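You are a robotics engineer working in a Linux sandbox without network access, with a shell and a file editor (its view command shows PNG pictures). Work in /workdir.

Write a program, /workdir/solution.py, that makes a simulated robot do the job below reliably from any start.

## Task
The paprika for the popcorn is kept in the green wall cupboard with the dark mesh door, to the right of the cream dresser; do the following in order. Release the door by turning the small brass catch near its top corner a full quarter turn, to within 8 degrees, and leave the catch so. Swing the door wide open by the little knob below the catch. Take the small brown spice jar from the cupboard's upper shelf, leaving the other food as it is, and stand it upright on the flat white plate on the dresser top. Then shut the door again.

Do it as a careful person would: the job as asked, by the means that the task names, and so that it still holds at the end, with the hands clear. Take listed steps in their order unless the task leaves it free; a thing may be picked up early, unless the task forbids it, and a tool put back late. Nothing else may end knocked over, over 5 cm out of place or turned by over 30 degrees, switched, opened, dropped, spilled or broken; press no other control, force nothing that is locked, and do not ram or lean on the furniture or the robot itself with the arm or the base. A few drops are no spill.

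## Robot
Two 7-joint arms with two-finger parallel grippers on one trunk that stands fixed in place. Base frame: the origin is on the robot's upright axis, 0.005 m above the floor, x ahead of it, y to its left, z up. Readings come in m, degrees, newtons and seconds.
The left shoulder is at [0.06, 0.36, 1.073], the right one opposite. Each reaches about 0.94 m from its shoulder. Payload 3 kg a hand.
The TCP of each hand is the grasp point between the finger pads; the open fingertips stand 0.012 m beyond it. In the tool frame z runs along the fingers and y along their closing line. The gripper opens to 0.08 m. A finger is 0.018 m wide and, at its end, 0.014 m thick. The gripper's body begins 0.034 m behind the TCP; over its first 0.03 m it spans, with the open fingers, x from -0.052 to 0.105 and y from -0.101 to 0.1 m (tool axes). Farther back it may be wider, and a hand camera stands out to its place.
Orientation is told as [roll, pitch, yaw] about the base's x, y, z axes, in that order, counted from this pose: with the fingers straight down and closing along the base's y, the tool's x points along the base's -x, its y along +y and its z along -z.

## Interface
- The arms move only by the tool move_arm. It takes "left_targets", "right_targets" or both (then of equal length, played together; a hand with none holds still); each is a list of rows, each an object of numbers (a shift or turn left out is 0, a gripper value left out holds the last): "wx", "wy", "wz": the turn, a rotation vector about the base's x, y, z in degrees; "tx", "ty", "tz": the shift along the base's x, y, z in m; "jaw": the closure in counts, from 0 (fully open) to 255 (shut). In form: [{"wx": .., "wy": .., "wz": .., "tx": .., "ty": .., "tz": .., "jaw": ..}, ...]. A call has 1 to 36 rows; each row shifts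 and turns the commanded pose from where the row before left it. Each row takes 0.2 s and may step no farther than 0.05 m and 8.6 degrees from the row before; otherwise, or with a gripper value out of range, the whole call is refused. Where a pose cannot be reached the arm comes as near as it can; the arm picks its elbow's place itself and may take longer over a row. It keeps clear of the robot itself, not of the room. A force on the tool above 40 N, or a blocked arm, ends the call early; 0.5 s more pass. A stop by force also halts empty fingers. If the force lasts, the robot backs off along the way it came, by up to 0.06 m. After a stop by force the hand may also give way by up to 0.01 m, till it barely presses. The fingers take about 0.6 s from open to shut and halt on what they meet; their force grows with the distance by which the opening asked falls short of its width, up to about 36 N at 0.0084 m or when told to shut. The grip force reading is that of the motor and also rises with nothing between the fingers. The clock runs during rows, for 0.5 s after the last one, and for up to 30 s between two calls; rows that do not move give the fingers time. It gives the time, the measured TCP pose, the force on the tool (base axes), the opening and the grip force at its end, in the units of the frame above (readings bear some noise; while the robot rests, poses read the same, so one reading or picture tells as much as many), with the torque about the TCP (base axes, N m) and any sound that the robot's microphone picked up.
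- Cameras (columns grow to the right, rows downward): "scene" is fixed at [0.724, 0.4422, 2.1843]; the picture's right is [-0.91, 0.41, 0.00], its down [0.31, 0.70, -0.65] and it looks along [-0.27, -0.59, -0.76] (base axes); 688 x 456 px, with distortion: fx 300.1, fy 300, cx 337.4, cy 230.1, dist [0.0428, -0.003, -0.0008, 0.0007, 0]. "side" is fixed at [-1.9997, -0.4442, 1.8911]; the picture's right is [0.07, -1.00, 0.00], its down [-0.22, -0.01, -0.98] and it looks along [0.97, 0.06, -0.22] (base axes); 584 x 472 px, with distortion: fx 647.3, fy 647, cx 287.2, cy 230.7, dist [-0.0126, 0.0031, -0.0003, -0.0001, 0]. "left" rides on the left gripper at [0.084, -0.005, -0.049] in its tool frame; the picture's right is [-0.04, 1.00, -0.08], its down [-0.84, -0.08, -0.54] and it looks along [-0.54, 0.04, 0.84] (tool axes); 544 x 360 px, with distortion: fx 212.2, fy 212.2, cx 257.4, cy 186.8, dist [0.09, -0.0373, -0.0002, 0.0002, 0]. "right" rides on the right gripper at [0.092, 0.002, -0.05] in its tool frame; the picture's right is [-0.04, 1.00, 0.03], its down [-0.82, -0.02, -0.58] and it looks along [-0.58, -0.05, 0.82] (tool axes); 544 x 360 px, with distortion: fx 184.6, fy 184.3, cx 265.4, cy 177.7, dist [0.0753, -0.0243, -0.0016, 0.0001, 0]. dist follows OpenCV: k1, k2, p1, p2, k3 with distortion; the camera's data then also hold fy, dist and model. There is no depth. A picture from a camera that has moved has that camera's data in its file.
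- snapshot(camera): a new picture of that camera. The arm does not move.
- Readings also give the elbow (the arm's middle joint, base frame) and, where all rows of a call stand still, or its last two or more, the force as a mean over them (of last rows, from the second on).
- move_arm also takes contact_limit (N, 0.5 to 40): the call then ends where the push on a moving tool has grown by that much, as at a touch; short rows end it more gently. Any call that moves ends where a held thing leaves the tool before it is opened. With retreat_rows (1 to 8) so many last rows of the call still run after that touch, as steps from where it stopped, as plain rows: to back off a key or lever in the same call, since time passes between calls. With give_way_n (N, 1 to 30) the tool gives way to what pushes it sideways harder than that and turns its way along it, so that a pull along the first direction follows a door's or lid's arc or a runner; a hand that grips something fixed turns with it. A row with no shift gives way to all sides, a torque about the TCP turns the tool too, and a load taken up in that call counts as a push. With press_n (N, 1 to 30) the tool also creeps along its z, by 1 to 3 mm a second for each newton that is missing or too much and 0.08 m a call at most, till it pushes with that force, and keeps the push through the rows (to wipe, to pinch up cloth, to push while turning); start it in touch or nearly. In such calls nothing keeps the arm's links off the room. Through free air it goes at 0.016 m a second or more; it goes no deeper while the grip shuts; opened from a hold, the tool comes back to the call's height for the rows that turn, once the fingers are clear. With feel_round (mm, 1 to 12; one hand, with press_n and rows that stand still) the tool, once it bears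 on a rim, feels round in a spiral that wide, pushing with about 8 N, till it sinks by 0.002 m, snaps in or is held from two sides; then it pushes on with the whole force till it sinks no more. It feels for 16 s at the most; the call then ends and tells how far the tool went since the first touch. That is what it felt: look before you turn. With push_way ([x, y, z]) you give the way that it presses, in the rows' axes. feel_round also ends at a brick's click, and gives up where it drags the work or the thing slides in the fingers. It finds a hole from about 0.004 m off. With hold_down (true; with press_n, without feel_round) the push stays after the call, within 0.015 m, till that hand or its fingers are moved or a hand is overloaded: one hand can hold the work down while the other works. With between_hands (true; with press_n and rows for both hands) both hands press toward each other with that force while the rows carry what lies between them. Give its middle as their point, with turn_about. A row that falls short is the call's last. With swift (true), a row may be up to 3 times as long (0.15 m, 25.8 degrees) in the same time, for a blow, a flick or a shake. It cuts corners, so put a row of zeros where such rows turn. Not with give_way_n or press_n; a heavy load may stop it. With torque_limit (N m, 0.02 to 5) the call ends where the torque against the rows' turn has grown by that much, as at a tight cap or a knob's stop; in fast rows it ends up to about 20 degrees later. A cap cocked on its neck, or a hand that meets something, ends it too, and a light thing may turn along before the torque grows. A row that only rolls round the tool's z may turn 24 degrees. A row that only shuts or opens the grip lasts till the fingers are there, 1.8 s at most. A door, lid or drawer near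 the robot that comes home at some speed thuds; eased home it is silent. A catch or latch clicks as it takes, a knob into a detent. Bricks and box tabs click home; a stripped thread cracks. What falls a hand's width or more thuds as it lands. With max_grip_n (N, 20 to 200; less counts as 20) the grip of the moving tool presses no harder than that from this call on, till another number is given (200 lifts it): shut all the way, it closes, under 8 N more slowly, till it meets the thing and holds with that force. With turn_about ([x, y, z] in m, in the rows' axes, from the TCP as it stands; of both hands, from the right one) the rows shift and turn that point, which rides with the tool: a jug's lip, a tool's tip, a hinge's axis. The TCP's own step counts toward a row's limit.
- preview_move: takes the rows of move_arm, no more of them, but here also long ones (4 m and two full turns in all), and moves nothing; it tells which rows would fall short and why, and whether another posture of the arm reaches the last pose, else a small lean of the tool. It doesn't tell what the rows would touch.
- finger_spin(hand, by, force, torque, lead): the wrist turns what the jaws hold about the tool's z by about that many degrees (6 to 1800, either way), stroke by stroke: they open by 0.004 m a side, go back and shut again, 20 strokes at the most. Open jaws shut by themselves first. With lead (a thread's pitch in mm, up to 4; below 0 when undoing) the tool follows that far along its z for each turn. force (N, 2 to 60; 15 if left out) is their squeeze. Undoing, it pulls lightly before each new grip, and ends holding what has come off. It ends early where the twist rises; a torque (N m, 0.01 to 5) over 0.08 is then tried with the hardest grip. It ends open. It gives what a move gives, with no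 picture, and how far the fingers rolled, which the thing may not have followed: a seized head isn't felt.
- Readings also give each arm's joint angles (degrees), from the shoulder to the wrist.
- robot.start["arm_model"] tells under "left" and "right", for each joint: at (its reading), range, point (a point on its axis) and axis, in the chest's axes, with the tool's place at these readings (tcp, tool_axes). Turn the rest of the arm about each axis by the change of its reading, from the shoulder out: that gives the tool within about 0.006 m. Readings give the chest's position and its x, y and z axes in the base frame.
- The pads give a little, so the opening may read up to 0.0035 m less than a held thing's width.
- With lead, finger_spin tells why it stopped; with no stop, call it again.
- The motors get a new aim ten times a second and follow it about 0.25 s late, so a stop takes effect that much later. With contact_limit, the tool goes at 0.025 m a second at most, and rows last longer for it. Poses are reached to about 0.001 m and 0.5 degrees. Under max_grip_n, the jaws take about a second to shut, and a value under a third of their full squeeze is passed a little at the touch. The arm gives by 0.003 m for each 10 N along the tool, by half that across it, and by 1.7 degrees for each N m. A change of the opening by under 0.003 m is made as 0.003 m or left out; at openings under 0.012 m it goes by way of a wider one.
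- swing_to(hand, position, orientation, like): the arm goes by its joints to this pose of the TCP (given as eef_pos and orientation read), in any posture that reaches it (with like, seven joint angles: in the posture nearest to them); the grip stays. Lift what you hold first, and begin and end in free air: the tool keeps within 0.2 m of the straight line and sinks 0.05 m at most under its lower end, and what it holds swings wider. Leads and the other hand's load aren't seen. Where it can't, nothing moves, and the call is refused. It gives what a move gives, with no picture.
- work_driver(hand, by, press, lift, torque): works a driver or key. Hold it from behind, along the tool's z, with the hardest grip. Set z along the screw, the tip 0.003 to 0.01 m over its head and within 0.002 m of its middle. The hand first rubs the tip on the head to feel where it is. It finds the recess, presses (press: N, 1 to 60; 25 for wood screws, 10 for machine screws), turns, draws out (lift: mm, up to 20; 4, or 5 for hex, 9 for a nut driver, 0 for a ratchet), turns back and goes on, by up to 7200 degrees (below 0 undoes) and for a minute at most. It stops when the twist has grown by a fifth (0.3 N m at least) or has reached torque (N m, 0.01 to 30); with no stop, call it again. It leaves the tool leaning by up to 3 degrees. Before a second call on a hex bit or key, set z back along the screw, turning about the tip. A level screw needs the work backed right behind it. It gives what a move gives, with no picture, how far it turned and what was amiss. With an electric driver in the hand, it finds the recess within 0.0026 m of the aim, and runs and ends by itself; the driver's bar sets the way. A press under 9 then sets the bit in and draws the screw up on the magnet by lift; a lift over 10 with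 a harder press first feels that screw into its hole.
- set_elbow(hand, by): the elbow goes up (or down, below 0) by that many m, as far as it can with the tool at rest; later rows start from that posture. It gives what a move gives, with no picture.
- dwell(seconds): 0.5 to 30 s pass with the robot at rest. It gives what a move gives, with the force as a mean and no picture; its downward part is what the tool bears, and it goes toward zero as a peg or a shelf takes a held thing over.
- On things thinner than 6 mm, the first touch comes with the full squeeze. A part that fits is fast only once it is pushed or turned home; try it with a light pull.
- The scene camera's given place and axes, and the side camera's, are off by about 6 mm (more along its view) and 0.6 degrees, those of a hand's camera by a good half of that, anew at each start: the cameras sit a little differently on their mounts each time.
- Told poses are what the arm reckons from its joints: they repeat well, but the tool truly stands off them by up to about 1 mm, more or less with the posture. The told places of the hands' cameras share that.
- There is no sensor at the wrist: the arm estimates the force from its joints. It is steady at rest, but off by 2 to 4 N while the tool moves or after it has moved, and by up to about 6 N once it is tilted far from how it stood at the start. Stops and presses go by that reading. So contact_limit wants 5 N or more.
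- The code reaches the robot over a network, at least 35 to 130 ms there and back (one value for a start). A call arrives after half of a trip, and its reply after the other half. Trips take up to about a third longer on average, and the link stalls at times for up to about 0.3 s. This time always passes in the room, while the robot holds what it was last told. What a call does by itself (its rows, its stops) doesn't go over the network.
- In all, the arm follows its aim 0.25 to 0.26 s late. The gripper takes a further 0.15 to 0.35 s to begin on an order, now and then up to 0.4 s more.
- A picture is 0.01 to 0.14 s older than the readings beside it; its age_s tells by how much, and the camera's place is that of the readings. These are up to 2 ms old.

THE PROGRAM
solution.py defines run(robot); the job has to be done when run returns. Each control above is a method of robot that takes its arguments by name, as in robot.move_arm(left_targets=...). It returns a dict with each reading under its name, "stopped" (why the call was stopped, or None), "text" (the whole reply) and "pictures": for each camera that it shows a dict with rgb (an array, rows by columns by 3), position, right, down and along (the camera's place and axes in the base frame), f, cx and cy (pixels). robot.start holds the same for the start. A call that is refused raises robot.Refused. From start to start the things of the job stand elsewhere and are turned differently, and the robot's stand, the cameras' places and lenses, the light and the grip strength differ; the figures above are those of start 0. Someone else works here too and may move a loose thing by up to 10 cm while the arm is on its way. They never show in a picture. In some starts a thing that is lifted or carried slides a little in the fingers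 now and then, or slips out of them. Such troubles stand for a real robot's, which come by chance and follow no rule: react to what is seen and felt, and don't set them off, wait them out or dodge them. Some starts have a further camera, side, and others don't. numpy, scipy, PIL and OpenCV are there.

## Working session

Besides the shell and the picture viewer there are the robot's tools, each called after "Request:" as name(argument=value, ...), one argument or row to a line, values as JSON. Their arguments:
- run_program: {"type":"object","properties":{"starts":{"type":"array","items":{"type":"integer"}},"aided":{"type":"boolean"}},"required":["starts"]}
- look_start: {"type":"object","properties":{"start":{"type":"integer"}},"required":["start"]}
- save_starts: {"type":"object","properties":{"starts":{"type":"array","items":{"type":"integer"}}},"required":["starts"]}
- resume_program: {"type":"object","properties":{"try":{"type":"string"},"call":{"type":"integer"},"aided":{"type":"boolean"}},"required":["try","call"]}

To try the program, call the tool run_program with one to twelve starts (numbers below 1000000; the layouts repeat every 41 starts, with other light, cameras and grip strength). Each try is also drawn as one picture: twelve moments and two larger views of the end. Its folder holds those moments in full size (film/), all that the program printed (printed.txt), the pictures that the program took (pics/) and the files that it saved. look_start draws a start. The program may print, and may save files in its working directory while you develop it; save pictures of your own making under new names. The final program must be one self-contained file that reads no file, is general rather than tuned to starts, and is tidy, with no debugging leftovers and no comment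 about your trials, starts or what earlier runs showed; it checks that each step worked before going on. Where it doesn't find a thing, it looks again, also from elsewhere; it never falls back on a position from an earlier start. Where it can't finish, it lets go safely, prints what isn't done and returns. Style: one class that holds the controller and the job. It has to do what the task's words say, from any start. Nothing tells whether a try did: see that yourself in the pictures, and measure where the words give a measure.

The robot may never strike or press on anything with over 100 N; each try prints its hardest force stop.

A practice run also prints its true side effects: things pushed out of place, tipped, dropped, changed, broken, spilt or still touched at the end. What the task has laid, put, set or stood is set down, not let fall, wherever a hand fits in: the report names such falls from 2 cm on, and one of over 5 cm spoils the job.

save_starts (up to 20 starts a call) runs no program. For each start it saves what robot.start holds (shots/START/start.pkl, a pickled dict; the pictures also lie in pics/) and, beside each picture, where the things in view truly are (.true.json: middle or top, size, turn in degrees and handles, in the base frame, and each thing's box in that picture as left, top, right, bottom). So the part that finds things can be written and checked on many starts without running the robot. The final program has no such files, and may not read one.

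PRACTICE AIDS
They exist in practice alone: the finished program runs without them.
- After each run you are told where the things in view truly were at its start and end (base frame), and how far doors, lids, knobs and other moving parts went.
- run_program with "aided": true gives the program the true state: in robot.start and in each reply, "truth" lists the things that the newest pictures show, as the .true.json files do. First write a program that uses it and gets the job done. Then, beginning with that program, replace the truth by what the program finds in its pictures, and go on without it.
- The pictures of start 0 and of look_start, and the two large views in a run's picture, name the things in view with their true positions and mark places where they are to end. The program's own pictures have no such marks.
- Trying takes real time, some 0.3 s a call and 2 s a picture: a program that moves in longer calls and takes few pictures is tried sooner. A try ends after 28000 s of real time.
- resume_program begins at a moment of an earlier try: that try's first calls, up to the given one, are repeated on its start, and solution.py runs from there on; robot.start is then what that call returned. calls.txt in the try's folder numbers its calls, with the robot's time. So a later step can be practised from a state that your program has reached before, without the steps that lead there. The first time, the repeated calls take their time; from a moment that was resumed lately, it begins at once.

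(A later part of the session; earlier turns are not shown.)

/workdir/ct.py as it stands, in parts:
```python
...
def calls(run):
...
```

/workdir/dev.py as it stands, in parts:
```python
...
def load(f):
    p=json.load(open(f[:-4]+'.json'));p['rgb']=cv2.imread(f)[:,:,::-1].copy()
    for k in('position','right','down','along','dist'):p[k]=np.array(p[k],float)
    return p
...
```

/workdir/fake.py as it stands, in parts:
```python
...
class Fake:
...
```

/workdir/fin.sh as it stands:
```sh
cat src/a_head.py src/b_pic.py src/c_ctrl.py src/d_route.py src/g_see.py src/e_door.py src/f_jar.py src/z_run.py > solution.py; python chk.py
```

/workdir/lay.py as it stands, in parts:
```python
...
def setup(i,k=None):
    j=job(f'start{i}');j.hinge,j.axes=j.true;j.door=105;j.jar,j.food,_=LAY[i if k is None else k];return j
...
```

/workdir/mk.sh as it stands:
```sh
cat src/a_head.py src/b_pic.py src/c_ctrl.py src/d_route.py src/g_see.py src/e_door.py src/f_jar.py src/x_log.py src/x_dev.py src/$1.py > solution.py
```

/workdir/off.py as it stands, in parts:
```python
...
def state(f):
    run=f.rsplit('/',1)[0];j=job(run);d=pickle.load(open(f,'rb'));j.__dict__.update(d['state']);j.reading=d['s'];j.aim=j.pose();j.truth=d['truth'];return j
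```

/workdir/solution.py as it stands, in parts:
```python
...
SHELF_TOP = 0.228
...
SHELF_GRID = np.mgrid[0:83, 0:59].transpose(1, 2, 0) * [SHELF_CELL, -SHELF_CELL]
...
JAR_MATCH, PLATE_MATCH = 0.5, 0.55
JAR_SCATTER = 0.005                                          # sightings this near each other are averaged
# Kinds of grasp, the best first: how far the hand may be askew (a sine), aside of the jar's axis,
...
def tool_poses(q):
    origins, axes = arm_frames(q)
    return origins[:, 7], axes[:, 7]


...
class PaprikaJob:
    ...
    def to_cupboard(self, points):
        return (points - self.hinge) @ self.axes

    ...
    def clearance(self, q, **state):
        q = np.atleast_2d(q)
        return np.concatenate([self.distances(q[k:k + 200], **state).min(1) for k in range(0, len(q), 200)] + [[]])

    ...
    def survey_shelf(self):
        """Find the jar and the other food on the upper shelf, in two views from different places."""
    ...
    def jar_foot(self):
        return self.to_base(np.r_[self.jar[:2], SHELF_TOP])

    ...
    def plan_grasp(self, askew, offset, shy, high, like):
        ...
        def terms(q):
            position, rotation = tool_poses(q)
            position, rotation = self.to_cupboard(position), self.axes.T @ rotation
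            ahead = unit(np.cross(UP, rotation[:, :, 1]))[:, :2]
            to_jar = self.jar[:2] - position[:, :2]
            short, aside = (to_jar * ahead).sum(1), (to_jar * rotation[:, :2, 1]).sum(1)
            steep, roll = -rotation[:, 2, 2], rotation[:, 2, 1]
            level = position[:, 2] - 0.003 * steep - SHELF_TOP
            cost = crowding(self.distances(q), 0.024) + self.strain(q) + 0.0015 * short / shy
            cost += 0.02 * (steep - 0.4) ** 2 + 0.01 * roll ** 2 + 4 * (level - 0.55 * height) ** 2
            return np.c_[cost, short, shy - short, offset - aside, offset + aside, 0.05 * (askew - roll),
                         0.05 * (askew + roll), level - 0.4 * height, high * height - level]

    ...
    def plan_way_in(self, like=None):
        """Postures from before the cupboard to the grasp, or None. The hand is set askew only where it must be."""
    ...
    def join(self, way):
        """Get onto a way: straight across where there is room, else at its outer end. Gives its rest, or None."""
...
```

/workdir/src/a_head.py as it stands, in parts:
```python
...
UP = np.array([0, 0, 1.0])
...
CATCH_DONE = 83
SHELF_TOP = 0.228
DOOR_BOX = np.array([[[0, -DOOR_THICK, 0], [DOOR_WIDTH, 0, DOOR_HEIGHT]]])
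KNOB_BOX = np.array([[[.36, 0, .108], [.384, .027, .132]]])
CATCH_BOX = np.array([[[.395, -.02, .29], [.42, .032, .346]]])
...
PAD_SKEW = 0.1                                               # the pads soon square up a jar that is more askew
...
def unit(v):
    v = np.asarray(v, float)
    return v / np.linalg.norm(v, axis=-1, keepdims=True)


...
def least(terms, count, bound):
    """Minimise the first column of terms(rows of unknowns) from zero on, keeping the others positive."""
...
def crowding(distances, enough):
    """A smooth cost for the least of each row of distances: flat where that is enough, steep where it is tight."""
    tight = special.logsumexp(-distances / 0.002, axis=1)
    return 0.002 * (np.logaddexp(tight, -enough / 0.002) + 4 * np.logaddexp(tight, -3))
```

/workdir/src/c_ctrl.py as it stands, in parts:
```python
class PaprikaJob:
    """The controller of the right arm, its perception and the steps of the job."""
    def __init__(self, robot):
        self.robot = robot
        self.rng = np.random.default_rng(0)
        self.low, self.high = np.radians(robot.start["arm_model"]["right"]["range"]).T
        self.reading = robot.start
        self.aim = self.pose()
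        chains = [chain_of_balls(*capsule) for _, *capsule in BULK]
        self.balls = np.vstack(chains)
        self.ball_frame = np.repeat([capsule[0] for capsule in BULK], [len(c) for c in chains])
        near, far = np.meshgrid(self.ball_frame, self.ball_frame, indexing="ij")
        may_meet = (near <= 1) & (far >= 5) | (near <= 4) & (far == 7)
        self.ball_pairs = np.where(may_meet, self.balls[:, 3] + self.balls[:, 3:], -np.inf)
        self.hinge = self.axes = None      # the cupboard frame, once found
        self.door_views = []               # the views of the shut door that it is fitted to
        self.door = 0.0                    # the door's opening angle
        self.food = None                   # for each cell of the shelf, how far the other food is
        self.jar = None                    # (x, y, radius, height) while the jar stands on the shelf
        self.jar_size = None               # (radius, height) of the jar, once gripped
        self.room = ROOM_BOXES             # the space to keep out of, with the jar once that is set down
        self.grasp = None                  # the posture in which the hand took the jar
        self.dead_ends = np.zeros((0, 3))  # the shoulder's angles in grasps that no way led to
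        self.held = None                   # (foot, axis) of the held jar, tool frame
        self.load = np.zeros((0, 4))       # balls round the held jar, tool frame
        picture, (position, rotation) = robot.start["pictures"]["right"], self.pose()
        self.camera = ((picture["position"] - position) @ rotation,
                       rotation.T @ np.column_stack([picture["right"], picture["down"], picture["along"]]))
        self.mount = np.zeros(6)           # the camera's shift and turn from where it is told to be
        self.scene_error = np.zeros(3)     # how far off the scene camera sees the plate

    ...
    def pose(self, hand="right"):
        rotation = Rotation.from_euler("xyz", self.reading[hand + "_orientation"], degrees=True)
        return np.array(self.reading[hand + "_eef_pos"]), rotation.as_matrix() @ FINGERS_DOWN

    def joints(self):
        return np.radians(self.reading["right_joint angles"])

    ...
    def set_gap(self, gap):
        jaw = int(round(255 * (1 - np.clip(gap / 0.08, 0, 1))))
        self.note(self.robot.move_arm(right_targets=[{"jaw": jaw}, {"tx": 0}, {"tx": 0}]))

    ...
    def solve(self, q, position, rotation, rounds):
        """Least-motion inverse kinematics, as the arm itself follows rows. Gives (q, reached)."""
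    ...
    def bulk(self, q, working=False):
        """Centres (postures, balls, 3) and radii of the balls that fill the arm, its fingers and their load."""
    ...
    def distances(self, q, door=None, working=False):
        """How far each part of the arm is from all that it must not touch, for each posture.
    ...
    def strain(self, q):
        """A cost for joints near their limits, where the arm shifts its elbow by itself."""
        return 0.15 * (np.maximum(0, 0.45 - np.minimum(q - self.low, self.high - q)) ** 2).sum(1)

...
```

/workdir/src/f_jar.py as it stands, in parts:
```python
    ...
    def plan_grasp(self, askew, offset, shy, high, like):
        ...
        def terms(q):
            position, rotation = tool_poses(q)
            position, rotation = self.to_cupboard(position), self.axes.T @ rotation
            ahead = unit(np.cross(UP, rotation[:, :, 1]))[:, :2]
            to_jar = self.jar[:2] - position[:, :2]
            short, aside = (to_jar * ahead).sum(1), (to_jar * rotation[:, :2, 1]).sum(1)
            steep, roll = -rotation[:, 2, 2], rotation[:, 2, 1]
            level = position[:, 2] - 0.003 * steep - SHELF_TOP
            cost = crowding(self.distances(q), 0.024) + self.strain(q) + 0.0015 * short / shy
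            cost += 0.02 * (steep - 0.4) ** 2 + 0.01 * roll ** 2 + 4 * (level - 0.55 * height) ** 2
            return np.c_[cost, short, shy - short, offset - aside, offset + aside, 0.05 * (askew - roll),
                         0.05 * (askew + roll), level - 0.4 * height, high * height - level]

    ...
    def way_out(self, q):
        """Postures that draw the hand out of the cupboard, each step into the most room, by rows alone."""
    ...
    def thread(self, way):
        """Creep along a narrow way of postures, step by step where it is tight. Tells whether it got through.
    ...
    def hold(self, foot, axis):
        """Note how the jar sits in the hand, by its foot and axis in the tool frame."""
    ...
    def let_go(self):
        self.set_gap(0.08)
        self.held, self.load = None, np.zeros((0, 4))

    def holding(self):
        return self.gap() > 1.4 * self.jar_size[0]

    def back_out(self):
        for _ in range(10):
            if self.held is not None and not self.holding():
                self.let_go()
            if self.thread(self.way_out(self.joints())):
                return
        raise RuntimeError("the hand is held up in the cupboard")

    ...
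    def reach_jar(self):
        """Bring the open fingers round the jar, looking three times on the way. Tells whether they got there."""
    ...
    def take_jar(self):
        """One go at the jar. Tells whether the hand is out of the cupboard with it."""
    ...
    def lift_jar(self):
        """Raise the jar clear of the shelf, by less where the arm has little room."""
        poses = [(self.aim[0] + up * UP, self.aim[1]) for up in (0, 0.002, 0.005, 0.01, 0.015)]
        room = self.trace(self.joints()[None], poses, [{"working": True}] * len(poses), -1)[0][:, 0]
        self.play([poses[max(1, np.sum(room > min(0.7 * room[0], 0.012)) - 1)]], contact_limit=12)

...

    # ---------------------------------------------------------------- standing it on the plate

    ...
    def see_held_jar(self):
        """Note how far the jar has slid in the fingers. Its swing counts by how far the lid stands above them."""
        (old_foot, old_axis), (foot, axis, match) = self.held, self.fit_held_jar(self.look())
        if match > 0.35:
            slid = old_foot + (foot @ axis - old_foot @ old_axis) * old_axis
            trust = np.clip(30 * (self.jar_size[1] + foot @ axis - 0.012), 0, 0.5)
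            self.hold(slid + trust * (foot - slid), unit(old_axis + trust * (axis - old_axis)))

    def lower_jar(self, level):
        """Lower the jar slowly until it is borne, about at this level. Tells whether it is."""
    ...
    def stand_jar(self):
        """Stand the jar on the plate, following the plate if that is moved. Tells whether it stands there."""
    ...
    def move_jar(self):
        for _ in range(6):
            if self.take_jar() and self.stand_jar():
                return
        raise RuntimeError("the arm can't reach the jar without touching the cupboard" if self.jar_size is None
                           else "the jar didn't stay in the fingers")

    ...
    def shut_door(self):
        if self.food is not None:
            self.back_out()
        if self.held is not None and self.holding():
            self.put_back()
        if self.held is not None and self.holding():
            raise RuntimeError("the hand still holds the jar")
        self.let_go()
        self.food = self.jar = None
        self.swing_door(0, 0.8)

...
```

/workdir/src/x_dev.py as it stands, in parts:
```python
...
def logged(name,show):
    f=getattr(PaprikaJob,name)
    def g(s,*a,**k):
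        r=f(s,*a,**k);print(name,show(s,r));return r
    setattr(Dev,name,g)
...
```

```bash
cd /workdir; for f in q52.py q53.py q55.py q57.py; do echo "--- $f"; cat $f | cut -c1-240; done; ls *.pkl; grep -n "def " src/f_jar.py
```

```text
--- q52.py
from lay import *
j=state('runs/072_start39/snap08S.pkl')
vs=[view(j,f) for f in files(j,'S')]
j.jar=np.r_[0.0463,-0.1515,.0215,.0215*3.7]
j.map_food(vs)
im=np.clip(j.food.T*3000,0,255).astype(np.uint8);im=cv2.resize(im,None,fx=6,fy=6,interpolation=0);im=cv2.cvtColor(im,cv2.COLOR_GRAY2BGR)
cv2.circle(im,(int(j.jar[0]/SHELF_CELL*6),int(-j.jar[1]/SHELF_CELL*6)),int(.0215/SHELF_CELL*6),(0,0,255),2)
im=cv2.copyMakeBorder(im,0,360-im.shape[0],0,0,0)
cv2.imwrite('v/a.png',np.hstack([gam(vs[0]),gam(vs[1]),im]))
for rep in range(4):
    for *lee,en in GRASPS[4:]:
        g=j.plan_grasp(*lee,None)[:3]
        print(rep,lee,[(j.clearance(q)[0].round(4).item(),j.clearance(j.way_out(q)).min().round(4).item(),j.distances(q).argmin().item(),np.degrees(q).round().tolist()) for q in g[:2]])
like=np.radians([10.0, 55.0, -110.0, 83.0, -12.0, 51.0, -150.0])
print(j.clearance(like),j.distances(like).argmin())
g=j.plan_grasp(*GRASPS[-1][:4],like);print([(j.clearance(q)[0].round(4).item(),j.clearance(j.way_out(q)).min().round(4).item(),j.distances(q).argmin().item(),np.degrees(q).round().tolist()) for q in g[:2]])
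--- q53.py
from lay import *
j=state('runs/072_start39/snap08S.pkl')
vs=[view(j,f) for f in files(j,'S')]
j.jar=np.r_[0.0463,-0.1515,.0215,.0215*3.7]
j.map_food(vs)
yaw=np.degrees(np.arctan2(j.axes[1,0],j.axes[0,0]))
for t in vs[1]['truth']:
    if 'salami' in t['name']: print(j.to_cupboard(np.array(t['centre'])),t['size'],t['yaw']-yaw)
for like in np.radians([[10.0, 55.0, -110.0, 83.0, -12.0, 51.0, -150.0],[10.0, 55.0, -108.0, 84.0, -24.0, 51.0, -87.0]]):
    if like[6]>-2: like=j.plan_grasp(*GRASPS[-1][:4],like)[0]
    p,r=j.bulk(like);d=j.distances(like)[0];P=j.to_cupboard(p)[0]
    for k in np.argsort(d)[:12]: print(k,np.r_[j.ball_frame,[7]*20][k],P[k],r[k],d[k].round(4))
    print(j.to_cupboard(tool_poses(like)[0]),j.axes.T@tool_poses(like)[1][0])
--- q55.py
from lay import *
for i in 13,9,3:
    j=setup(i);print(i,j.jar,j.to_cupboard(SHOULDER))
    for like in j.plan_grasp(*GRASPS[-1][:4],None)[:2]:
        p,r=j.bulk(like);d=j.distances(like)[0];P=j.to_cupboard(p)[0]
        print(np.degrees(like).round())
        for k in np.argsort(d)[:7]: print('  ',k,np.r_[j.ball_frame,[7]*30][k],P[k] if k<len(P) else '',r[k] if k<len(P) else '',d[k].round(4))
        print(j.to_cupboard(tool_poses(like)[0]),(j.axes.T@tool_poses(like)[1][0]).T.tolist().__repr__()[:0],(j.axes.T@tool_poses(like)[1][0])[:,2])
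--- q57.py
from lay import *
fs=sorted(glob.glob('runs/073_start25/snap*S.pkl'))
j=state(fs[1])
vs=[view(j,f) for f in fs[:2]]
j.jar=np.r_[0.1864,-0.0588,.0197,.0197*3.7]
j.map_food(vs)
print(np.degrees([j.low,j.high]).round(),np.degrees(j.joints()).round())
for rep in range(3):
    g=j.plan_grasp(*GRASPS[0][:4],None)
    for q in g[:6]:
        w=j.way_out(q);print(rep,j.clearance(q)[0].round(4),j.clearance(w).min().round(4),np.degrees(q).round().tolist(),np.degrees(w[-1]).round().tolist(),j.strain(w[[0,-1]]).round(4),[x[0].round(3) for x in self_motion(w[-1])[1:]])
drift.pkl
lay.pkl
4:    def rough_grasps(self):
13:    def plan_grasp(self, askew, offset, shy, high, like):
17:        def terms(q):
38:    def way_out(self, q):
40:        def from_jar(q):
44:        def terms(changes):
65:    def plan_way_in(self, like=None):
80:    def thread(self, way):
97:    def hold(self, foot, axis):
107:    def let_go(self):
111:    def holding(self):
114:    def back_out(self):
122:    def join(self, way):
136:    def reach_jar(self):
151:    def take_jar(self):
165:    def grip_jar(self):
179:    def lift_jar(self):
185:    def put_back(self):
197:    def over(self, spot, heading, height):
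202:    def carry_to(self, spot):
212:    def see_held_jar(self):
220:    def lower_jar(self, level):
231:    def stand_jar(self):
233:        def still_there():
259:    def leave_jar(self, plate):
273:    def move_jar(self):
282:    def shut_door(self):
293:    def withdraw(self):
301:    def attempt(self, name, step):
309:    def run(self):
```

```bash
cd /workdir; export OMP_NUM_THREADS=1 OPENBLAS_NUM_THREADS=1
cp final_v6.py solution.py
sed -i 's/4 \* (level - 0.55 \* height) \*\* 2/LW[0] * (level - LW[1] * height) ** 2/; s/^JAR_SCATTER/LW=[4,.55]\nJAR_SCATTER/' solution.py
cat > r2.py <<'E'
from lay import *
def states():
    out={}
    for run in sorted(glob.glob('runs/0[2-7]*')):
        J=sorted(glob.glob(run+'/snap*J.pkl'))
        if J:
            st=pickle.load(open(J[0],'rb')).get('state') or {}
            if st.get('food') is not None and st['food'].shape==SHELF_GRID.shape[:2]: out[int(run.split('start')[1])%41]=J[0]
    return out
def make(i):
    S=states()
    if i in S:
        j=state(S[i]);j.reading['right_finger_gap']=.08;return j
    return setup(i)
if __name__=='__main__':
  ids=sorted(set(states())|set(range(20)))
  for i in ids[int(sys.argv[1])::2]:
    if i in (3,9,13): continue
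    row=[]
    for lw in ([4,.55],[10,.45],[25,.45]):
        M.LW[:]=lw;j=make(i);w=j.plan_way_in()
        if w is None: row.append('none');continue
        p,R=tool_poses(w[-1]);row.append(f"lev {(j.to_cupboard(p[0])[2]-SHELF_TOP)/j.jar[3]:.2f} room {j.clearance(w).min()*1000:4.1f} steep {-R[0,2,2]:.2f} roll {R[0,2,1]:5.2f}")
    print(f'{i:2d}',j.jar[:2],' | '.join(row),flush=True)
E
(timeout 560 python r2.py 0 > r2a.txt &  timeout 560 python r2.py 1 > r2b.txt; wait); sort -n r2a.txt r2b.txt; cp final_v6.py solution.py
```

```text
 0 [ 0.171 -0.045] lev 0.67 room 27.0 steep 0.33 roll -0.02 | lev 0.60 room 26.4 steep 0.42 roll -0.02 | lev 0.52 room 23.7 steep 0.45 roll  0.02
 1 [ 0.081 -0.043] lev 0.59 room 23.3 steep 0.26 roll -0.02 | lev 0.49 room 23.1 steep 0.33 roll -0.02 | lev 0.47 room 23.1 steep 0.34 roll -0.02
 2 [ 0.056 -0.072] lev 0.47 room 11.0 steep 0.46 roll -0.10 | lev 0.45 room 11.1 steep 0.46 roll -0.10 | lev 0.46 room 11.1 steep 0.46 roll -0.10
 4 [ 0.143 -0.088] lev 0.68 room 27.0 steep 0.50 roll -0.02 | lev 0.66 room 26.6 steep 0.52 roll -0.02 | lev 0.60 room 22.9 steep 0.51 roll -0.02
 5 [ 0.161 -0.132] lev 0.66 room 22.9 steep 0.47 roll -0.02 | lev 0.66 room 22.7 steep 0.47 roll -0.02 | lev 0.64 room 21.9 steep 0.48 roll -0.02
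 6 [ 0.044 -0.128] lev 0.71 room  4.9 steep 0.15 roll -0.30 | lev 0.67 room  4.9 steep 0.17 roll -0.30 | lev 0.63 room  4.5 steep 0.21 roll -0.30
 7 [ 0.107 -0.203] lev 0.66 room 10.2 steep 0.42 roll -0.10 | lev 0.61 room 10.1 steep 0.44 roll -0.10 | lev 0.59 room 10.1 steep 0.44 roll -0.10
 8 [ 0.082 -0.111] lev 0.67 room 18.8 steep 0.34 roll -0.02 | lev 0.67 room 18.8 steep 0.34 roll -0.02 | lev 0.62 room 15.7 steep 0.36 roll -0.02
10 [ 0.113 -0.19 ] lev 0.68 room  5.1 steep 0.45 roll  0.06 | lev 0.68 room  5.1 steep 0.45 roll  0.06 | lev 0.68 room  5.1 steep 0.45 roll  0.06
11 [ 0.144 -0.057] lev 0.56 room 29.1 steep 0.26 roll  0.00 | lev 0.47 room 29.3 steep 0.28 roll  0.00 | lev 0.46 room 29.2 steep 0.29 roll  0.01
12 [ 0.096 -0.085] lev 0.67 room 29.6 steep 0.36 roll -0.01 | lev 0.56 room 28.8 steep 0.44 roll -0.01 | lev 0.51 room 28.6 steep 0.49 roll  0.01
14 [ 0.112 -0.062] lev 0.65 room 28.7 steep 0.37 roll -0.02 | lev 0.57 room 28.4 steep 0.44 roll -0.02 | lev 0.53 room 26.8 steep 0.47 roll -0.02
15 [ 0.053 -0.07 ] lev 0.57 room 12.9 steep 0.35 roll -0.10 | lev 0.52 room 12.8 steep 0.39 roll -0.10 | lev 0.51 room 12.8 steep 0.40 roll -0.10
16 [ 0.11  -0.085] lev 0.64 room 29.3 steep 0.30 roll -0.02 | lev 0.55 room 29.2 steep 0.39 roll -0.02 | lev 0.50 room 28.5 steep 0.44 roll -0.02
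17 [ 0.313 -0.054] lev 0.59 room 16.2 steep 0.33 roll -0.02 | lev 0.52 room 15.4 steep 0.30 roll -0.02 | lev 0.50 room 15.1 steep 0.31 roll -0.02
18 [ 0.115 -0.209] lev 0.62 room 13.4 steep 0.40 roll -0.10 | lev 0.51 room 13.6 steep 0.43 roll -0.10 | lev 0.49 room 13.7 steep 0.44 roll -0.10
19 [ 0.039 -0.121] lev 0.76 room  5.5 steep 0.28 roll -0.50 | lev 0.76 room  5.6 steep 0.28 roll -0.50 | lev 0.69 room  4.1 steep 0.32 roll -0.47
25 [ 0.186 -0.059] lev 0.69 room 20.9 steep 0.63 roll -0.02 | lev 0.69 room 21.1 steep 0.63 roll -0.02 | lev 0.69 room 21.1 steep 0.63 roll -0.02
33 [ 0.299 -0.046] lev 0.67 room 20.6 steep 0.30 roll  0.02 | lev 0.66 room 20.1 steep 0.30 roll  0.02 | lev 0.40 room 19.4 steep 0.06 roll  0.02
35 [ 0.053 -0.078] lev 0.47 room 10.8 steep 0.38 roll -0.30 | lev 0.44 room 10.9 steep 0.42 roll -0.30 | lev 0.45 room 10.9 steep 0.40 roll -0.30
36 [ 0.062 -0.136] lev 0.66 room  7.3 steep 0.12 roll -0.30 | lev 0.66 room  6.3 steep 0.11 roll -0.10 | lev 0.66 room  6.3 steep 0.11 roll -0.10
39 [ 0.045 -0.152] lev 0.80 room  1.6 steep -0.05 roll -0.42 | none | none
```

```bash
cd /workdir; python - <<'E'
import re
p='src/f_jar.py';s=open(p).read()
a=s.index('    def take_jar(self):');b=s.index('    def lift_jar(self):')
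s=s[:a]+'''    def take_jar(self, highest):
        """One go at the jar. Tells whether the hand is out of the cupboard with it.

        A jar that comes to hang from more than this share of its height is stood down again, to be taken lower.
        """
        self.let_go()
        self.survey_shelf()
        if self.reach_jar() and self.grip_jar():
            for station in (SHELF_FRONT, np.inf):
                self.draw_jar(station)
                if self.holding() and -self.held[0] @ self.held[1] > highest * self.jar_size[1]:
                    self.put_back()
                    break
        self.back_out()
        return self.held is not None

    def grip_jar(self):
        """Shut the fingers, and lift the jar if it is between them. Tells whether it is."""
        position, rotation = self.pose()
        foot, axis = (self.jar_foot() - position) @ rotation, rotation[2]
        ahead = unit(np.cross(axis, [0, 1, 0]))
        self.jar_size = self.jar[2:]
        self.set_gap(0)
        if not self.holding():
            self.let_go()
            return False
        self.hold((foot @ ahead) * ahead + (foot @ axis) * axis, axis)
        self.jar = None
        self.lift_jar()
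        return True

'''+s[b:]
a=s.index('    def put_back(self):');b=s.index('    # ---------------------------------------------------------------- standing it')
s=s[:a]+'''    def held_feet(self, q):
        """Where the held jar's foot is in these postures, in the cupboard frame."""
        position, rotation = tool_poses(q)
        return self.to_cupboard(position + rotation @ self.held[0])

    def draw_jar(self, station):
        """Bring the held jar so far out of the cupboard, and see how it sits in the fingers by then."""
        way = self.way_out(self.joints())
        self.thread(way[:np.sum(self.held_feet(way)[:, 1] < station)])
        foot, axis = self.held
        squared = unit(np.clip(axis, [-1, -PAD_SKEW, -1], [1, PAD_SKEW, 1]))
        self.hold(foot + (foot @ axis) * (squared - axis), squared)
        self.see_held_jar()
        self.grasp = self.joints()

    def put_back(self):
        """Stand the jar on a free spot near the front of the shelf, and let go once it is borne."""
        def terms(changes):
            q = self.grasp + changes
            _, out, level = self.held_feet(q).T
            cost = crowding(self.distances(q), 0.024) + self.strain(q) + 0.01 * (changes ** 2).sum(1)
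            upright = tool_poses(q)[1][:, 2] @ self.held[1]
            return np.c_[cost, upright - 0.999, SHELF_FRONT - out, SHELF_TOP + 0.012 - level]

        change, cost = least(terms, 7, 1.0)
        way = self.join(self.way_out(self.grasp + change)[::-1]) if np.isfinite(cost) else None
        if way is not None and self.thread(way) and self.lower_jar(self.hinge[2] + SHELF_TOP):
            self.jar = np.r_[self.held_feet(self.joints())[0, :2], self.jar_size]
            self.let_go()

'''+s[b:]
s=s.replace('''        for _ in range(6):
            if self.take_jar() and self.stand_jar():''','''        for highest in np.linspace(0.71, 0.86, 6):
            if self.take_jar(highest) and self.stand_jar():''')
s=s.replace('''            self.put_back()
        if self.held is not None and self.holding():
            raise''','''            self.put_back()
            self.back_out()
        if self.held is not None and self.holding():
            raise''')
s=s.replace('''            cost += 0.02 * (steep - 0.4) ** 2 + 0.01 * roll ** 2 + 4 * (level - 0.55 * height) ** 2
''','''            cost += 0.02 * (steep - 0.4) ** 2 + 0.01 * roll ** 2 + 7 * (level - (high - 0.19) * height) ** 2
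''')
open(p,'w').write(s)
p='src/a_head.py';s=open(p).read()
s=s.replace('''SHELF_TOP = 0.228
''','''SHELF_TOP = 0.228
SHELF_FRONT = -0.06                                          # the jar stands safely up to here
''')
open(p,'w').write(s)
p='src/c_ctrl.py';s=open(p).read()
s=s.replace("# the posture in which the hand took the jar","# a posture with the hand at the jar, by the shelf")
open(p,'w').write(s)
E
sh fin.sh; diff final_v6.py solution.py | grep -c '^[<>]'
cat > r3.py <<'E'
from r2 import *
from fake import Fake
ids=sorted(set(states())|set(range(20)))
def desc(j,w):
    p,R=tool_poses(w[-1]);P,r=j.bulk(w[-1]);k=np.sum(j.ball_frame<7);heel=(j.to_cupboard(P[0])[k:,2]-r[k:]).min()-SHELF_TOP
    return f"lev {(j.to_cupboard(p[0])[2]-SHELF_TOP)/j.jar[3]:.2f} room {j.clearance(w).min()*1000:4.1f} heel {heel*1000:2.0f} roll {R[0,2,1]:5.2f}"
for i in ids[int(sys.argv[1])::2]:
    if i in (3,9,13): continue
    j=make(i);w=j.plan_way_in()
    if w is None: print(i,'none');continue
    out=[desc(j,w)];jar=j.jar.copy()
    for stations in ([SHELF_FRONT],[SHELF_FRONT,9]):
        j.jar=jar.copy();j.held=None;j.load=np.zeros((0,4))
        f=Fake(M,i if i not in (22,29,30) else 0);f.q=w[-1];f.width=lambda:2*jar[2];j.robot=f;j.reading=f.out();j.aim=j.pose();j.see_held_jar=lambda:None
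        j.grip_jar()
        for s in stations: j.draw_jar(s)
        j.hold(j.held[0]-min(.008,j.held_feet(j.joints())[0,2]-SHELF_TOP)*j.held[1],j.held[1])
        n=len(f.Q);t=f.t;calls=[];tr=M.PaprikaJob.travel
        j.travel=lambda *a:(calls.append(1),tr(j,*a))[1]
        held=j.held;j.put_back();ok=j.held is None
        ys=j.to_cupboard(tool_poses(np.array(f.Q[n-1:]))[0])[:,1].max()
        if not ok: out.append('NOT PUT');continue
        p,R=tool_poses(f.q);f.q=j.solve(f.q,p+.015*UP,R,5)[0][0];j.reading=f.out();j.aim=j.pose();c=j.clearance(f.q)[0]
        j.back_out();w2=j.plan_way_in()
        out.append(f"put {j.jar[:2]} trav {len(calls)} ymax {ys:5.2f} open {c*1000:3.0f} "+(desc(j,w2) if w2 is not None else 'none'))
    print(f'{i:2d}',' | '.join(out),flush=True)
E
export OMP_NUM_THREADS=1 OPENBLAS_NUM_THREADS=1
sed -i 's/j.see_held_jar=lambda:None/j.see_held_jar=lambda:None;j.lower_jar=lambda l:(M.PaprikaJob.lower_jar(j,l),True)[1]/' r3.py
(timeout 560 python r3.py 0 > r2a.txt 2>&1 &  timeout 560 python r3.py 1 > r2b.txt 2>&1; wait); sort -n r2a.txt r2b.txt
```

```text
undefined set() attrs set() unused ['__init__', '_', 'run'] long []
79
 0 lev 0.64 room 27.0 heel 22 roll -0.02 | put [ 0.175 -0.06 ] trav 0 ymax -0.04 open  19 lev 0.68 room 16.9 heel 32 roll -0.02 | put [ 0.146 -0.06 ] trav 0 ymax  0.05 open  20 lev 0.66 room 28.1 heel 15 roll -0.02
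 1 lev 0.51 room 23.1 heel  8 roll -0.02 | put [ 0.092 -0.06 ] trav 0 ymax -0.04 open  24 lev 0.61 room 27.0 heel 14 roll -0.02 | put [ 0.178 -0.06 ] trav 0 ymax  0.06 open  -2 lev 0.67 room 19.2 heel 22 roll -0.10
 2 lev 0.45 room 11.1 heel 11 roll -0.10 | put [ 0.066 -0.06 ] trav 1 ymax  0.06 open  26 lev 0.50 room 21.9 heel 15 roll -0.02 | put [ 0.063 -0.06 ] trav 0 ymax  0.06 open  13 lev 0.49 room 18.9 heel 14 roll -0.02
 4 lev 0.67 room 27.0 heel 31 roll -0.02 | put [ 0.148 -0.06 ] trav 0 ymax -0.05 open  15 lev 0.55 room 29.3 heel  7 roll -0.02 | put [ 0.152 -0.061] trav 0 ymax  0.05 open  15 lev 0.62 room 28.4 heel 12 roll -0.02
 5 lev 0.66 room 22.8 heel 31 roll -0.02 | put [ 0.158 -0.074] trav 0 ymax -0.07 open  10 lev 0.66 room 27.4 heel 21 roll -0.02 | put [ 0.143 -0.06 ] trav 0 ymax  0.05 open  10 lev 0.60 room 28.2 heel 22 roll -0.02
 6 lev 0.70 room  4.9 heel  5 roll -0.30 | put [ 0.144 -0.06 ] trav 0 ymax -0.05 open  22 lev 0.66 room 27.0 heel 19 roll -0.02 | put [ 0.121 -0.06 ] trav 1 ymax  0.06 open  27 lev 0.67 room 17.4 heel 16 roll -0.02
 7 lev 0.62 room 10.1 heel 20 roll -0.10 | put [ 0.14  -0.124] trav 0 ymax -0.06 open  17 lev 0.68 room 19.4 heel 27 roll -0.10 | NOT PUT
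 8 lev 0.67 room 18.8 heel 20 roll -0.02 | put [ 0.103 -0.068] trav 0 ymax -0.06 open  20 lev 0.67 room 24.8 heel 27 roll -0.02 | put [ 0.064 -0.06 ] trav 0 ymax  0.05 open  -4 lev 0.61 room 16.7 heel 10 roll -0.02
10 lev 0.68 room  5.1 heel 29 roll  0.06 | put [ 0.299 -0.06 ] trav 1 ymax  0.06 open   7 lev 0.67 room 12.3 heel 24 roll  0.02 | put [ 0.214 -0.06 ] trav 0 ymax  0.06 open  10 lev 0.58 room 29.9 heel 15 roll -0.01
11 lev 0.49 room 29.3 heel  3 roll -0.00 | put [ 0.149 -0.06 ] trav 0 ymax -0.06 open  38 lev 0.50 room 29.3 heel  4 roll  0.01 | put [ 0.14 -0.06] trav 0 ymax  0.06 open  30 lev 0.50 room 29.3 heel  5 roll  0.01
12 lev 0.60 room 29.1 heel 15 roll -0.01 | put [ 0.082 -0.062] trav 0 ymax -0.06 open  35 lev 0.60 room 28.8 heel 15 roll -0.00 | put [ 0.064 -0.06 ] trav 0 ymax  0.05 open   5 lev 0.63 room 26.0 heel 14 roll -0.02
14 lev 0.60 room 28.5 heel 21 roll -0.02 | put [ 0.109 -0.06 ] trav 0 ymax -0.06 open  25 lev 0.60 room 28.7 heel 20 roll -0.02 | put [ 0.063 -0.06 ] trav 0 ymax  0.06 open  11 lev 0.53 room 22.4 heel 15 roll -0.02
15 lev 0.53 room 12.8 heel  9 roll -0.10 | put [ 0.09 -0.06] trav 1 ymax  0.05 open  12 lev 0.66 room 28.6 heel 23 roll -0.02 | put [ 0.061 -0.06 ] trav 0 ymax  0.05 open  18 lev 0.68 room 18.8 heel 21 roll -0.02
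16 lev 0.58 room 29.0 heel 15 roll -0.02 | put [ 0.08  -0.061] trav 0 ymax -0.05 open  27 lev 0.56 room 29.2 heel 15 roll -0.02 | put [ 0.069 -0.06 ] trav 0 ymax  0.06 open   7 lev 0.56 room 25.6 heel 15 roll -0.02
17 lev 0.54 room 15.7 heel  8 roll -0.02 | put [ 0.297 -0.06 ] trav 0 ymax -0.05 open  28 lev 0.59 room 25.3 heel 14 roll  0.01 | put [ 0.208 -0.06 ] trav 0 ymax  0.06 open  44 lev 0.50 room 29.1 heel  3 roll -0.01
18 lev 0.54 room 13.6 heel 17 roll -0.10 | put [ 0.131 -0.109] trav 1 ymax  0.06 open   3 lev 0.67 room 20.5 heel 32 roll -0.02 | put [ 0.311 -0.06 ] trav 0 ymax  0.05 open  -5 lev 0.67 room 12.8 heel 19 roll  0.10
19 lev 0.76 room  5.6 heel  3 roll -0.50 | put [ 0.087 -0.06 ] trav 0 ymax -0.05 open  15 lev 0.68 room 22.2 heel 31 roll -0.02 | put [ 0.126 -0.06 ] trav 0 ymax  0.06 open   6 lev 0.68 room 16.6 heel 30 roll -0.10
25 lev 0.69 room 21.0 heel 35 roll -0.02 | put [ 0.183 -0.06 ] trav 0 ymax -0.06 open  21 lev 0.69 room 23.4 heel 35 roll -0.02 | put [ 0.136 -0.06 ] trav 0 ymax  0.06 open  15 lev 0.62 room 28.7 heel 19 roll -0.02
33 lev 0.67 room 20.6 heel 13 roll  0.02 | put [ 0.304 -0.061] trav 0 ymax -0.04 open  15 lev 0.66 room 11.1 heel -0 roll  0.10 | put [ 0.155 -0.06 ] trav 0 ymax  0.06 open  30 lev 0.50 room 30.5 heel  3 roll  0.01
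35 lev 0.44 room 10.9 heel  8 roll -0.30 | put [ 0.063 -0.06 ] trav 1 ymax  0.06 open  15 lev 0.51 room 20.1 heel 13 roll -0.02 | put [ 0.108 -0.06 ] trav 0 ymax  0.05 open  28 lev 0.58 room 28.4 heel 18 roll -0.02
36 lev 0.66 room  6.3 heel  3 roll -0.10 | put [ 0.134 -0.06 ] trav 0 ymax -0.05 open  20 lev 0.53 room 29.4 heel  7 roll -0.02 | put [ 0.103 -0.06 ] trav 0 ymax  0.06 open  22 lev 0.58 room 29.0 heel 13 roll -0.02
39 lev 0.78 room  1.5 heel  3 roll -0.41 | put [ 0.153 -0.064] trav 0 ymax -0.06 open  22 lev 0.62 room 27.4 heel 17 roll -0.02 | put [ 0.084 -0.06 ] trav 0 ymax  0.06 open  27 lev 0.65 room 27.0 heel 21 roll -0.02
```

```bash
cd /workdir; python - <<'E'
p='src/f_jar.py';s=open(p).read()
s=s.replace("7 * (level - (high - 0.19) * height) ** 2","4 * (level - 0.55 * height) ** 2")
a=s.index('    def put_back(self):');b=s.index('    # ---------------------------------------------------------------- standing it')
s=s[:a]+'''    def plan_way_back(self):
        """Postures that end with the held jar upright just over a free spot of the shelf, or None."""
        def terms(changes):
            q = self.grasp + changes
            _, out, level = self.held_feet(q).T
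            cost = crowding(self.distances(q), 0.024) + self.strain(q) + 0.03 * (changes ** 2).sum(1)
            upright = tool_poses(q)[1][:, 2] @ self.held[1]
            return np.c_[cost, upright - 0.998, SHELF_FRONT - out, SHELF_TOP - level]

        hover = np.r_[0.01 * self.held[1], 0]
        self.load += hover
        change, cost = least(terms, 7, 1.0)
        free = np.isfinite(cost) and self.clearance(self.grasp + change)[0] > 0.008
        self.load -= hover
        position, rotation = tool_poses(self.grasp + change)
        (above,), _ = self.solve(self.grasp + change, position + 0.01 * UP, rotation, 5)
        return self.way_out(above)[::-1] if free and self.clearance(above)[0] > 0.005 else None

    def put_back(self):
        """Stand the jar on the shelf again, and loosen the fingers once it is borne."""
        way = self.plan_way_back()
        if way is not None:
            way = self.join(way)
        if way is not None and self.thread(way) and self.lower_jar(self.hinge[2] + SHELF_TOP):
            self.jar = np.r_[self.held_feet(self.joints())[0, :2], self.jar_size]
            self.let_go(2 * self.jar_size[0] + 0.018)

'''+s[b:]
s=s.replace('''    def let_go(self):
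        self.set_gap(0.08)''','''    def let_go(self, gap=0.08):
        self.set_gap(gap)''')
s=s.replace('''        if self.reach_jar() and self.grip_jar():
            for station in (SHELF_FRONT, np.inf):
                self.draw_jar(station)
                if self.holding() and -self.held[0] @ self.held[1] > highest * self.jar_size[1]:
                    self.put_back()
                    break
''','''        if self.reach_jar() and self.grip_jar():
            sits_well = all(self.draw_jar(station, highest) for station in (SHELF_FRONT, np.inf))
            if self.holding() and not sits_well:
                self.put_back()
''')
s=s.replace('''    def draw_jar(self, station):
        """Bring the held jar so far out of the cupboard, and see how it sits in the fingers by then."""''','''    def draw_jar(self, station, highest):
        """Bring the held jar so far out of the cupboard and look at it. Tells whether it still sits well."""''')
s=s.replace('''        self.see_held_jar()
        self.grasp = self.joints()
''','''        self.see_held_jar()
        self.grasp = self.joints()
        return self.holding() and -self.held[0] @ self.held[1] < highest * self.jar_size[1]
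''')
open(p,'w').write(s)
E
sh fin.sh
export OMP_NUM_THREADS=1 OPENBLAS_NUM_THREADS=1
sed -i 's/j.draw_jar(s)/j.draw_jar(s,1)/; s/j.back_out();w2/j.back_out();j.let_go();w2/' r3.py
(timeout 560 python r3.py 0 > r2a.txt 2>&1 &  timeout 560 python r3.py 1 > r2b.txt 2>&1; wait); sort -n r2a.txt r2b.txt | sed 's/ roll *[-0-9.]*//g'
```

```text
undefined set() attrs set() unused ['run', '__init__', '_'] long []
 0 lev 0.67 room 27.0 heel 21 | NOT PUT | NOT PUT
 1 lev 0.59 room 23.3 heel 10 | put [ 0.077 -0.06 ] trav 0 ymax -0.04 open  23 lev 0.67 room 23.1 heel 13 | put [ 0.073 -0.06 ] trav 0 ymax  0.06 open  21 lev 0.67 room 17.8 heel 12
 2 lev 0.47 room 11.0 heel 12 | put [ 0.065 -0.06 ] trav 0 ymax -0.06 open  17 lev 0.56 room 21.5 heel 15 | put [ 0.059 -0.06 ] trav 0 ymax  0.06 open  19 lev 0.56 room 15.3 heel 12
 4 lev 0.68 room 27.0 heel 31 | NOT PUT | NOT PUT
 5 lev 0.66 room 22.9 heel 31 | NOT PUT | NOT PUT
 6 lev 0.71 room  4.9 heel  5 | put [ 0.064 -0.078] trav 0 ymax -0.07 open  16 lev 0.63 room 15.5 heel 19 | put [ 0.063 -0.06 ] trav 0 ymax  0.06 open  16 lev 0.64 room 19.1 heel 19
 7 lev 0.66 room 10.2 heel 22 | NOT PUT | NOT PUT
 8 lev 0.67 room 18.8 heel 20 | NOT PUT | NOT PUT
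10 lev 0.68 room  5.1 heel 29 | NOT PUT | NOT PUT
11 lev 0.56 room 29.1 heel  7 | put [ 0.141 -0.06 ] trav 0 ymax -0.06 open  29 lev 0.58 room 29.1 heel  9 | put [ 0.13 -0.06] trav 0 ymax  0.06 open  24 lev 0.59 room 29.5 heel 10
12 lev 0.67 room 29.6 heel 16 | put [ 0.073 -0.065] trav 0 ymax -0.06 open  28 lev 0.67 room 30.1 heel 16 | put [ 0.065 -0.06 ] trav 0 ymax  0.05 open  18 lev 0.67 room 26.2 heel 15
14 lev 0.65 room 28.7 heel 21 | NOT PUT | NOT PUT
15 lev 0.57 room 12.9 heel  9 | put [ 0.069 -0.06 ] trav 0 ymax -0.06 open  19 lev 0.68 room 24.0 heel 26 | put [ 0.058 -0.06 ] trav 0 ymax  0.05 open  23 lev 0.67 room 19.5 heel 18
16 lev 0.64 room 29.3 heel 16 | put [ 0.117 -0.076] trav 0 ymax -0.07 open  25 lev 0.65 room 28.8 heel 18 | put [ 0.076 -0.06 ] trav 0 ymax  0.05 open  25 lev 0.63 room 29.3 heel 16
17 lev 0.59 room 16.2 heel 13 | put [ 0.298 -0.061] trav 0 ymax -0.05 open  25 lev 0.66 room 25.3 heel 20 | put [ 0.189 -0.06 ] trav 0 ymax  0.06 open  28 lev 0.57 room 29.4 heel  8
18 lev 0.62 room 13.4 heel 22 | NOT PUT | NOT PUT
19 lev 0.76 room  5.5 heel  3 | NOT PUT | NOT PUT
25 lev 0.69 room 20.9 heel 35 | NOT PUT | NOT PUT
33 lev 0.67 room 20.6 heel 13 | put [ 0.305 -0.06 ] trav 0 ymax -0.04 open  15 lev 0.66 room 11.4 heel -1 | put [ 0.164 -0.06 ] trav 0 ymax  0.06 open  28 lev 0.56 room 31.0 heel  7
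35 lev 0.47 room 10.8 heel  8 | put [ 0.084 -0.06 ] trav 1 ymax  0.06 open  18 lev 0.63 room 28.9 heel 16 | put [ 0.074 -0.06 ] trav 0 ymax  0.06 open  21 lev 0.60 room 28.9 heel 17
36 lev 0.66 room  7.3 heel  3 | put [ 0.076 -0.078] trav 0 ymax -0.07 open  17 lev 0.58 room 26.8 heel 15 | put [ 0.073 -0.06 ] trav 0 ymax  0.06 open  16 lev 0.59 room 26.8 heel 15
39 lev 0.80 room  1.6 heel  3 | put [ 0.091 -0.083] trav 0 ymax -0.06 open   8 lev 0.67 room 23.1 heel 23 | put [ 0.074 -0.06 ] trav 0 ymax  0.06 open  13 lev 0.63 room 26.9 heel 16
```

```bash
cd /workdir; export OMP_NUM_THREADS=1 OPENBLAS_NUM_THREADS=1
cat > r4.py <<'E'
from r2 import *
from fake import Fake
L=M.least
for i in (0,4,14,19):
    j=make(i);w=j.plan_way_in();jar=j.jar.copy()
    f=Fake(M,i);f.q=w[-1];f.width=lambda:2*jar[2];j.robot=f;j.reading=f.out();j.aim=j.pose();j.see_held_jar=lambda:None
    j.grip_jar();j.draw_jar(SHELF_FRONT,1)
    j.hold(j.held[0]-min(.008,j.held_feet(j.joints())[0,2]-SHELF_TOP)*j.held[1],j.held[1])
    def spy(t,c,b):
        x,v=L(t,c,b)
        if c==7:
            q=j.grasp+x;d=j.distances(q)[0];print(i,'x',x,v,t(x[None]),j.held_feet(q),d.min(),d.argmin(),len(j.balls))
        return x,v
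    M.least=spy;w=j.plan_way_back();M.least=L
    if w is not None: print(j.clearance(w));w=j.join(w);print(j.clearance(w),j.thread(w))
E
python r4.py
```

```text
0 x [-0.019  0.027  0.027  0.021 -0.011 -0.11  -0.002] -0.039078664065225255 [[-0.039  0.     0.     0.   ]] [[ 0.172 -0.06   0.228]] 0.018921130428613667 149 133
4 x [ 0.006 -0.004  0.001  0.005  0.033 -0.005  0.033] -0.03724450475805932 [[-0.037 -0.     0.002  0.001]] [[ 0.167 -0.062  0.227]] 0.016061602634847273 131 133
14 x [-0.024  0.041 -0.008  0.001 -0.013 -0.005  0.014] -0.03967117619275451 [[-0.04   0.001  0.005  0.   ]] [[ 0.11  -0.065  0.228]] 0.019311587554577805 149 133
19 x [ 0.041 -0.043  0.053  0.004 -0.083  0.069 -0.379] -0.03475050760587149 [[-0.035 -0.     0.     0.   ]] [[ 0.062 -0.06   0.228]] 0.01870673180059238 131 133
```

```bash
cd /workdir; python - <<'E'
p='src/f_jar.py';s=open(p).read()
a=s.index('    def plan_way_back(self):');b=s.index('    def put_back(self):')
s=s[:a]+'''    def plan_way_back(self):
        """Postures that end with the held jar upright just over a free spot of the shelf, or None."""
        def terms(changes):
            q = self.grasp + changes
            _, out, level = self.held_feet(q).T
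            cost = crowding(self.distances(q), 0.024) + self.strain(q) + 0.03 * (changes ** 2).sum(1)
            upright = tool_poses(q)[1][:, 2] @ self.held[1]
            return np.c_[cost, upright - 0.998, SHELF_FRONT - out, SHELF_TOP + 0.005 - level]

        spare_foot = np.r_[0.007 * self.held[1], 0]    # the jar needs no room above the shelf
        self.load += spare_foot
        change, cost = least(terms, 7, 1.0)
        free = np.isfinite(cost) and self.clearance(self.grasp + change)[0] > 0.012
        way = self.way_out(self.grasp + change)[::-1] if free else None
        self.load -= spare_foot
        return way

'''+s[b:]
open(p,'w').write(s)
E
sh fin.sh
export OMP_NUM_THREADS=1 OPENBLAS_NUM_THREADS=1
(timeout 560 python r3.py 0 > r2a.txt 2>&1 &  timeout 560 python r3.py 1 > r2b.txt 2>&1; wait); sort -n r2a.txt r2b.txt | sed 's/ roll *[-0-9.]*//g'
```

```text
undefined set() attrs set() unused ['__init__', 'run', '_'] long []
 0 lev 0.67 room 27.0 heel 21 | put [ 0.17 -0.06] trav 0 ymax -0.04 open  20 lev 0.68 room 18.9 heel 30 | put [ 0.162 -0.06 ] trav 0 ymax  0.05 open  20 lev 0.67 room 20.2 heel 33
 1 lev 0.59 room 23.3 heel 10 | put [ 0.083 -0.06 ] trav 0 ymax -0.04 open  28 lev 0.66 room 27.3 heel 14 | put [ 0.076 -0.06 ] trav 0 ymax  0.06 open  27 lev 0.67 room 21.7 heel 13
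 2 lev 0.47 room 11.0 heel 12 | put [ 0.071 -0.06 ] trav 1 ymax  0.06 open  24 lev 0.58 room 27.3 heel 18 | put [ 0.069 -0.06 ] trav 0 ymax  0.06 open  25 lev 0.56 room 24.7 heel 17
 4 lev 0.68 room 27.0 heel 31 | put [ 0.157 -0.065] trav 0 ymax -0.05 open  15 lev 0.67 room 24.2 heel 17 | put [ 0.129 -0.06 ] trav 0 ymax  0.05 open  15 lev 0.68 room 27.5 heel 26
 5 lev 0.66 room 22.9 heel 31 | NOT PUT | NOT PUT
 6 lev 0.71 room  4.9 heel  5 | put [ 0.067 -0.07 ] trav 0 ymax -0.06 open  19 lev 0.68 room 20.3 heel 23 | put [ 0.065 -0.06 ] trav 0 ymax  0.06 open  19 lev 0.68 room 21.0 heel 22
 7 lev 0.66 room 10.2 heel 22 | put [ 0.156 -0.101] trav 0 ymax -0.06 open  18 lev 0.67 room 18.7 heel 16 | put [ 0.159 -0.06 ] trav 0 ymax  0.05 open  16 lev 0.68 room 16.7 heel 33
 8 lev 0.67 room 18.8 heel 20 | put [ 0.082 -0.075] trav 0 ymax -0.06 open  21 lev 0.67 room 22.1 heel 19 | put [ 0.064 -0.06 ] trav 0 ymax  0.05 open  16 lev 0.65 room 17.6 heel 12
10 lev 0.68 room  5.1 heel 29 | NOT PUT | NOT PUT
11 lev 0.56 room 29.1 heel  7 | put [ 0.143 -0.06 ] trav 0 ymax -0.06 open  30 lev 0.57 room 29.2 heel  9 | put [ 0.134 -0.06 ] trav 0 ymax  0.06 open  28 lev 0.58 room 29.3 heel  9
12 lev 0.67 room 29.6 heel 16 | put [ 0.075 -0.065] trav 0 ymax -0.06 open  31 lev 0.67 room 29.8 heel 16 | put [ 0.065 -0.06 ] trav 0 ymax  0.05 open  20 lev 0.67 room 26.4 heel 14
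14 lev 0.65 room 28.7 heel 21 | put [ 0.115 -0.06 ] trav 0 ymax -0.06 open  21 lev 0.65 room 28.6 heel 22 | put [ 0.063 -0.06 ] trav 0 ymax  0.06 open  19 lev 0.58 room 22.1 heel 17
15 lev 0.57 room 12.9 heel  9 | put [ 0.105 -0.06 ] trav 1 ymax  0.06 open  19 lev 0.68 room 27.6 heel 28 | put [ 0.059 -0.06 ] trav 0 ymax  0.05 open  24 lev 0.67 room 19.3 heel 18
16 lev 0.64 room 29.3 heel 16 | put [ 0.09  -0.073] trav 0 ymax -0.07 open  28 lev 0.63 room 28.6 heel 16 | put [ 0.075 -0.06 ] trav 0 ymax  0.05 open  26 lev 0.63 room 29.3 heel 15
17 lev 0.59 room 16.2 heel 13 | put [ 0.3  -0.06] trav 0 ymax -0.05 open  27 lev 0.66 room 24.4 heel 19 | put [ 0.208 -0.06 ] trav 0 ymax  0.06 open  27 lev 0.57 room 29.4 heel  8
18 lev 0.62 room 13.4 heel 22 | put [ 0.138 -0.075] trav 0 ymax -0.06 open  21 lev 0.68 room 12.9 heel 32 | put [ 0.311 -0.06 ] trav 0 ymax  0.05 open  12 lev 0.67 room 13.1 heel 19
19 lev 0.76 room  5.5 heel  3 | put [ 0.064 -0.06 ] trav 0 ymax -0.05 open  19 lev 0.68 room 15.7 heel 18 | put [ 0.125 -0.06 ] trav 0 ymax  0.06 open  12 lev 0.68 room 17.5 heel 30
25 lev 0.69 room 20.9 heel 35 | put [ 0.191 -0.06 ] trav 0 ymax -0.06 open  19 lev 0.69 room 18.2 heel 35 | put [ 0.129 -0.06 ] trav 0 ymax  0.06 open  14 lev 0.68 room 29.0 heel 19
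33 lev 0.67 room 20.6 heel 13 | NOT PUT | put [ 0.167 -0.06 ] trav 0 ymax  0.06 open  30 lev 0.57 room 30.8 heel  8
35 lev 0.47 room 10.8 heel  8 | put [ 0.093 -0.06 ] trav 1 ymax  0.06 open  22 lev 0.62 room 29.3 heel 16 | put [ 0.063 -0.06 ] trav 0 ymax  0.06 open  21 lev 0.56 room 19.7 heel 14
36 lev 0.66 room  7.3 heel  3 | put [ 0.079 -0.074] trav 0 ymax -0.07 open  17 lev 0.63 room 27.5 heel 15 | put [ 0.076 -0.06 ] trav 0 ymax  0.06 open  17 lev 0.64 room 27.2 heel 15
39 lev 0.80 room  1.6 heel  3 | put [ 0.093 -0.08 ] trav 0 ymax -0.06 open  12 lev 0.68 room 23.8 heel 28 | put [ 0.078 -0.06 ] trav 0 ymax  0.06 open  15 lev 0.65 room 28.1 heel 17
```

```bash
cd /workdir; cat >> src/x_dev.py <<'E'
logged('draw_jar',lambda s,r:f'{r} level {-s.held[0]@s.held[1]/s.jar_size[1]:.2f} foot {s.held_feet(s.joints())[0]}')
logged('plan_way_back',lambda s,r:r is not None and f'{s.held_feet(r[-1])[0]} {s.clearance(r).min():.4f}')
logged('put_back',lambda s,r:s.jar)
logged('grip_jar',lambda s,r:r and f'level {-s.held[0]@s.held[1]/s.jar_size[1]:.2f}')
E
sh mk.sh x_t6
```

```text
(no output)
```

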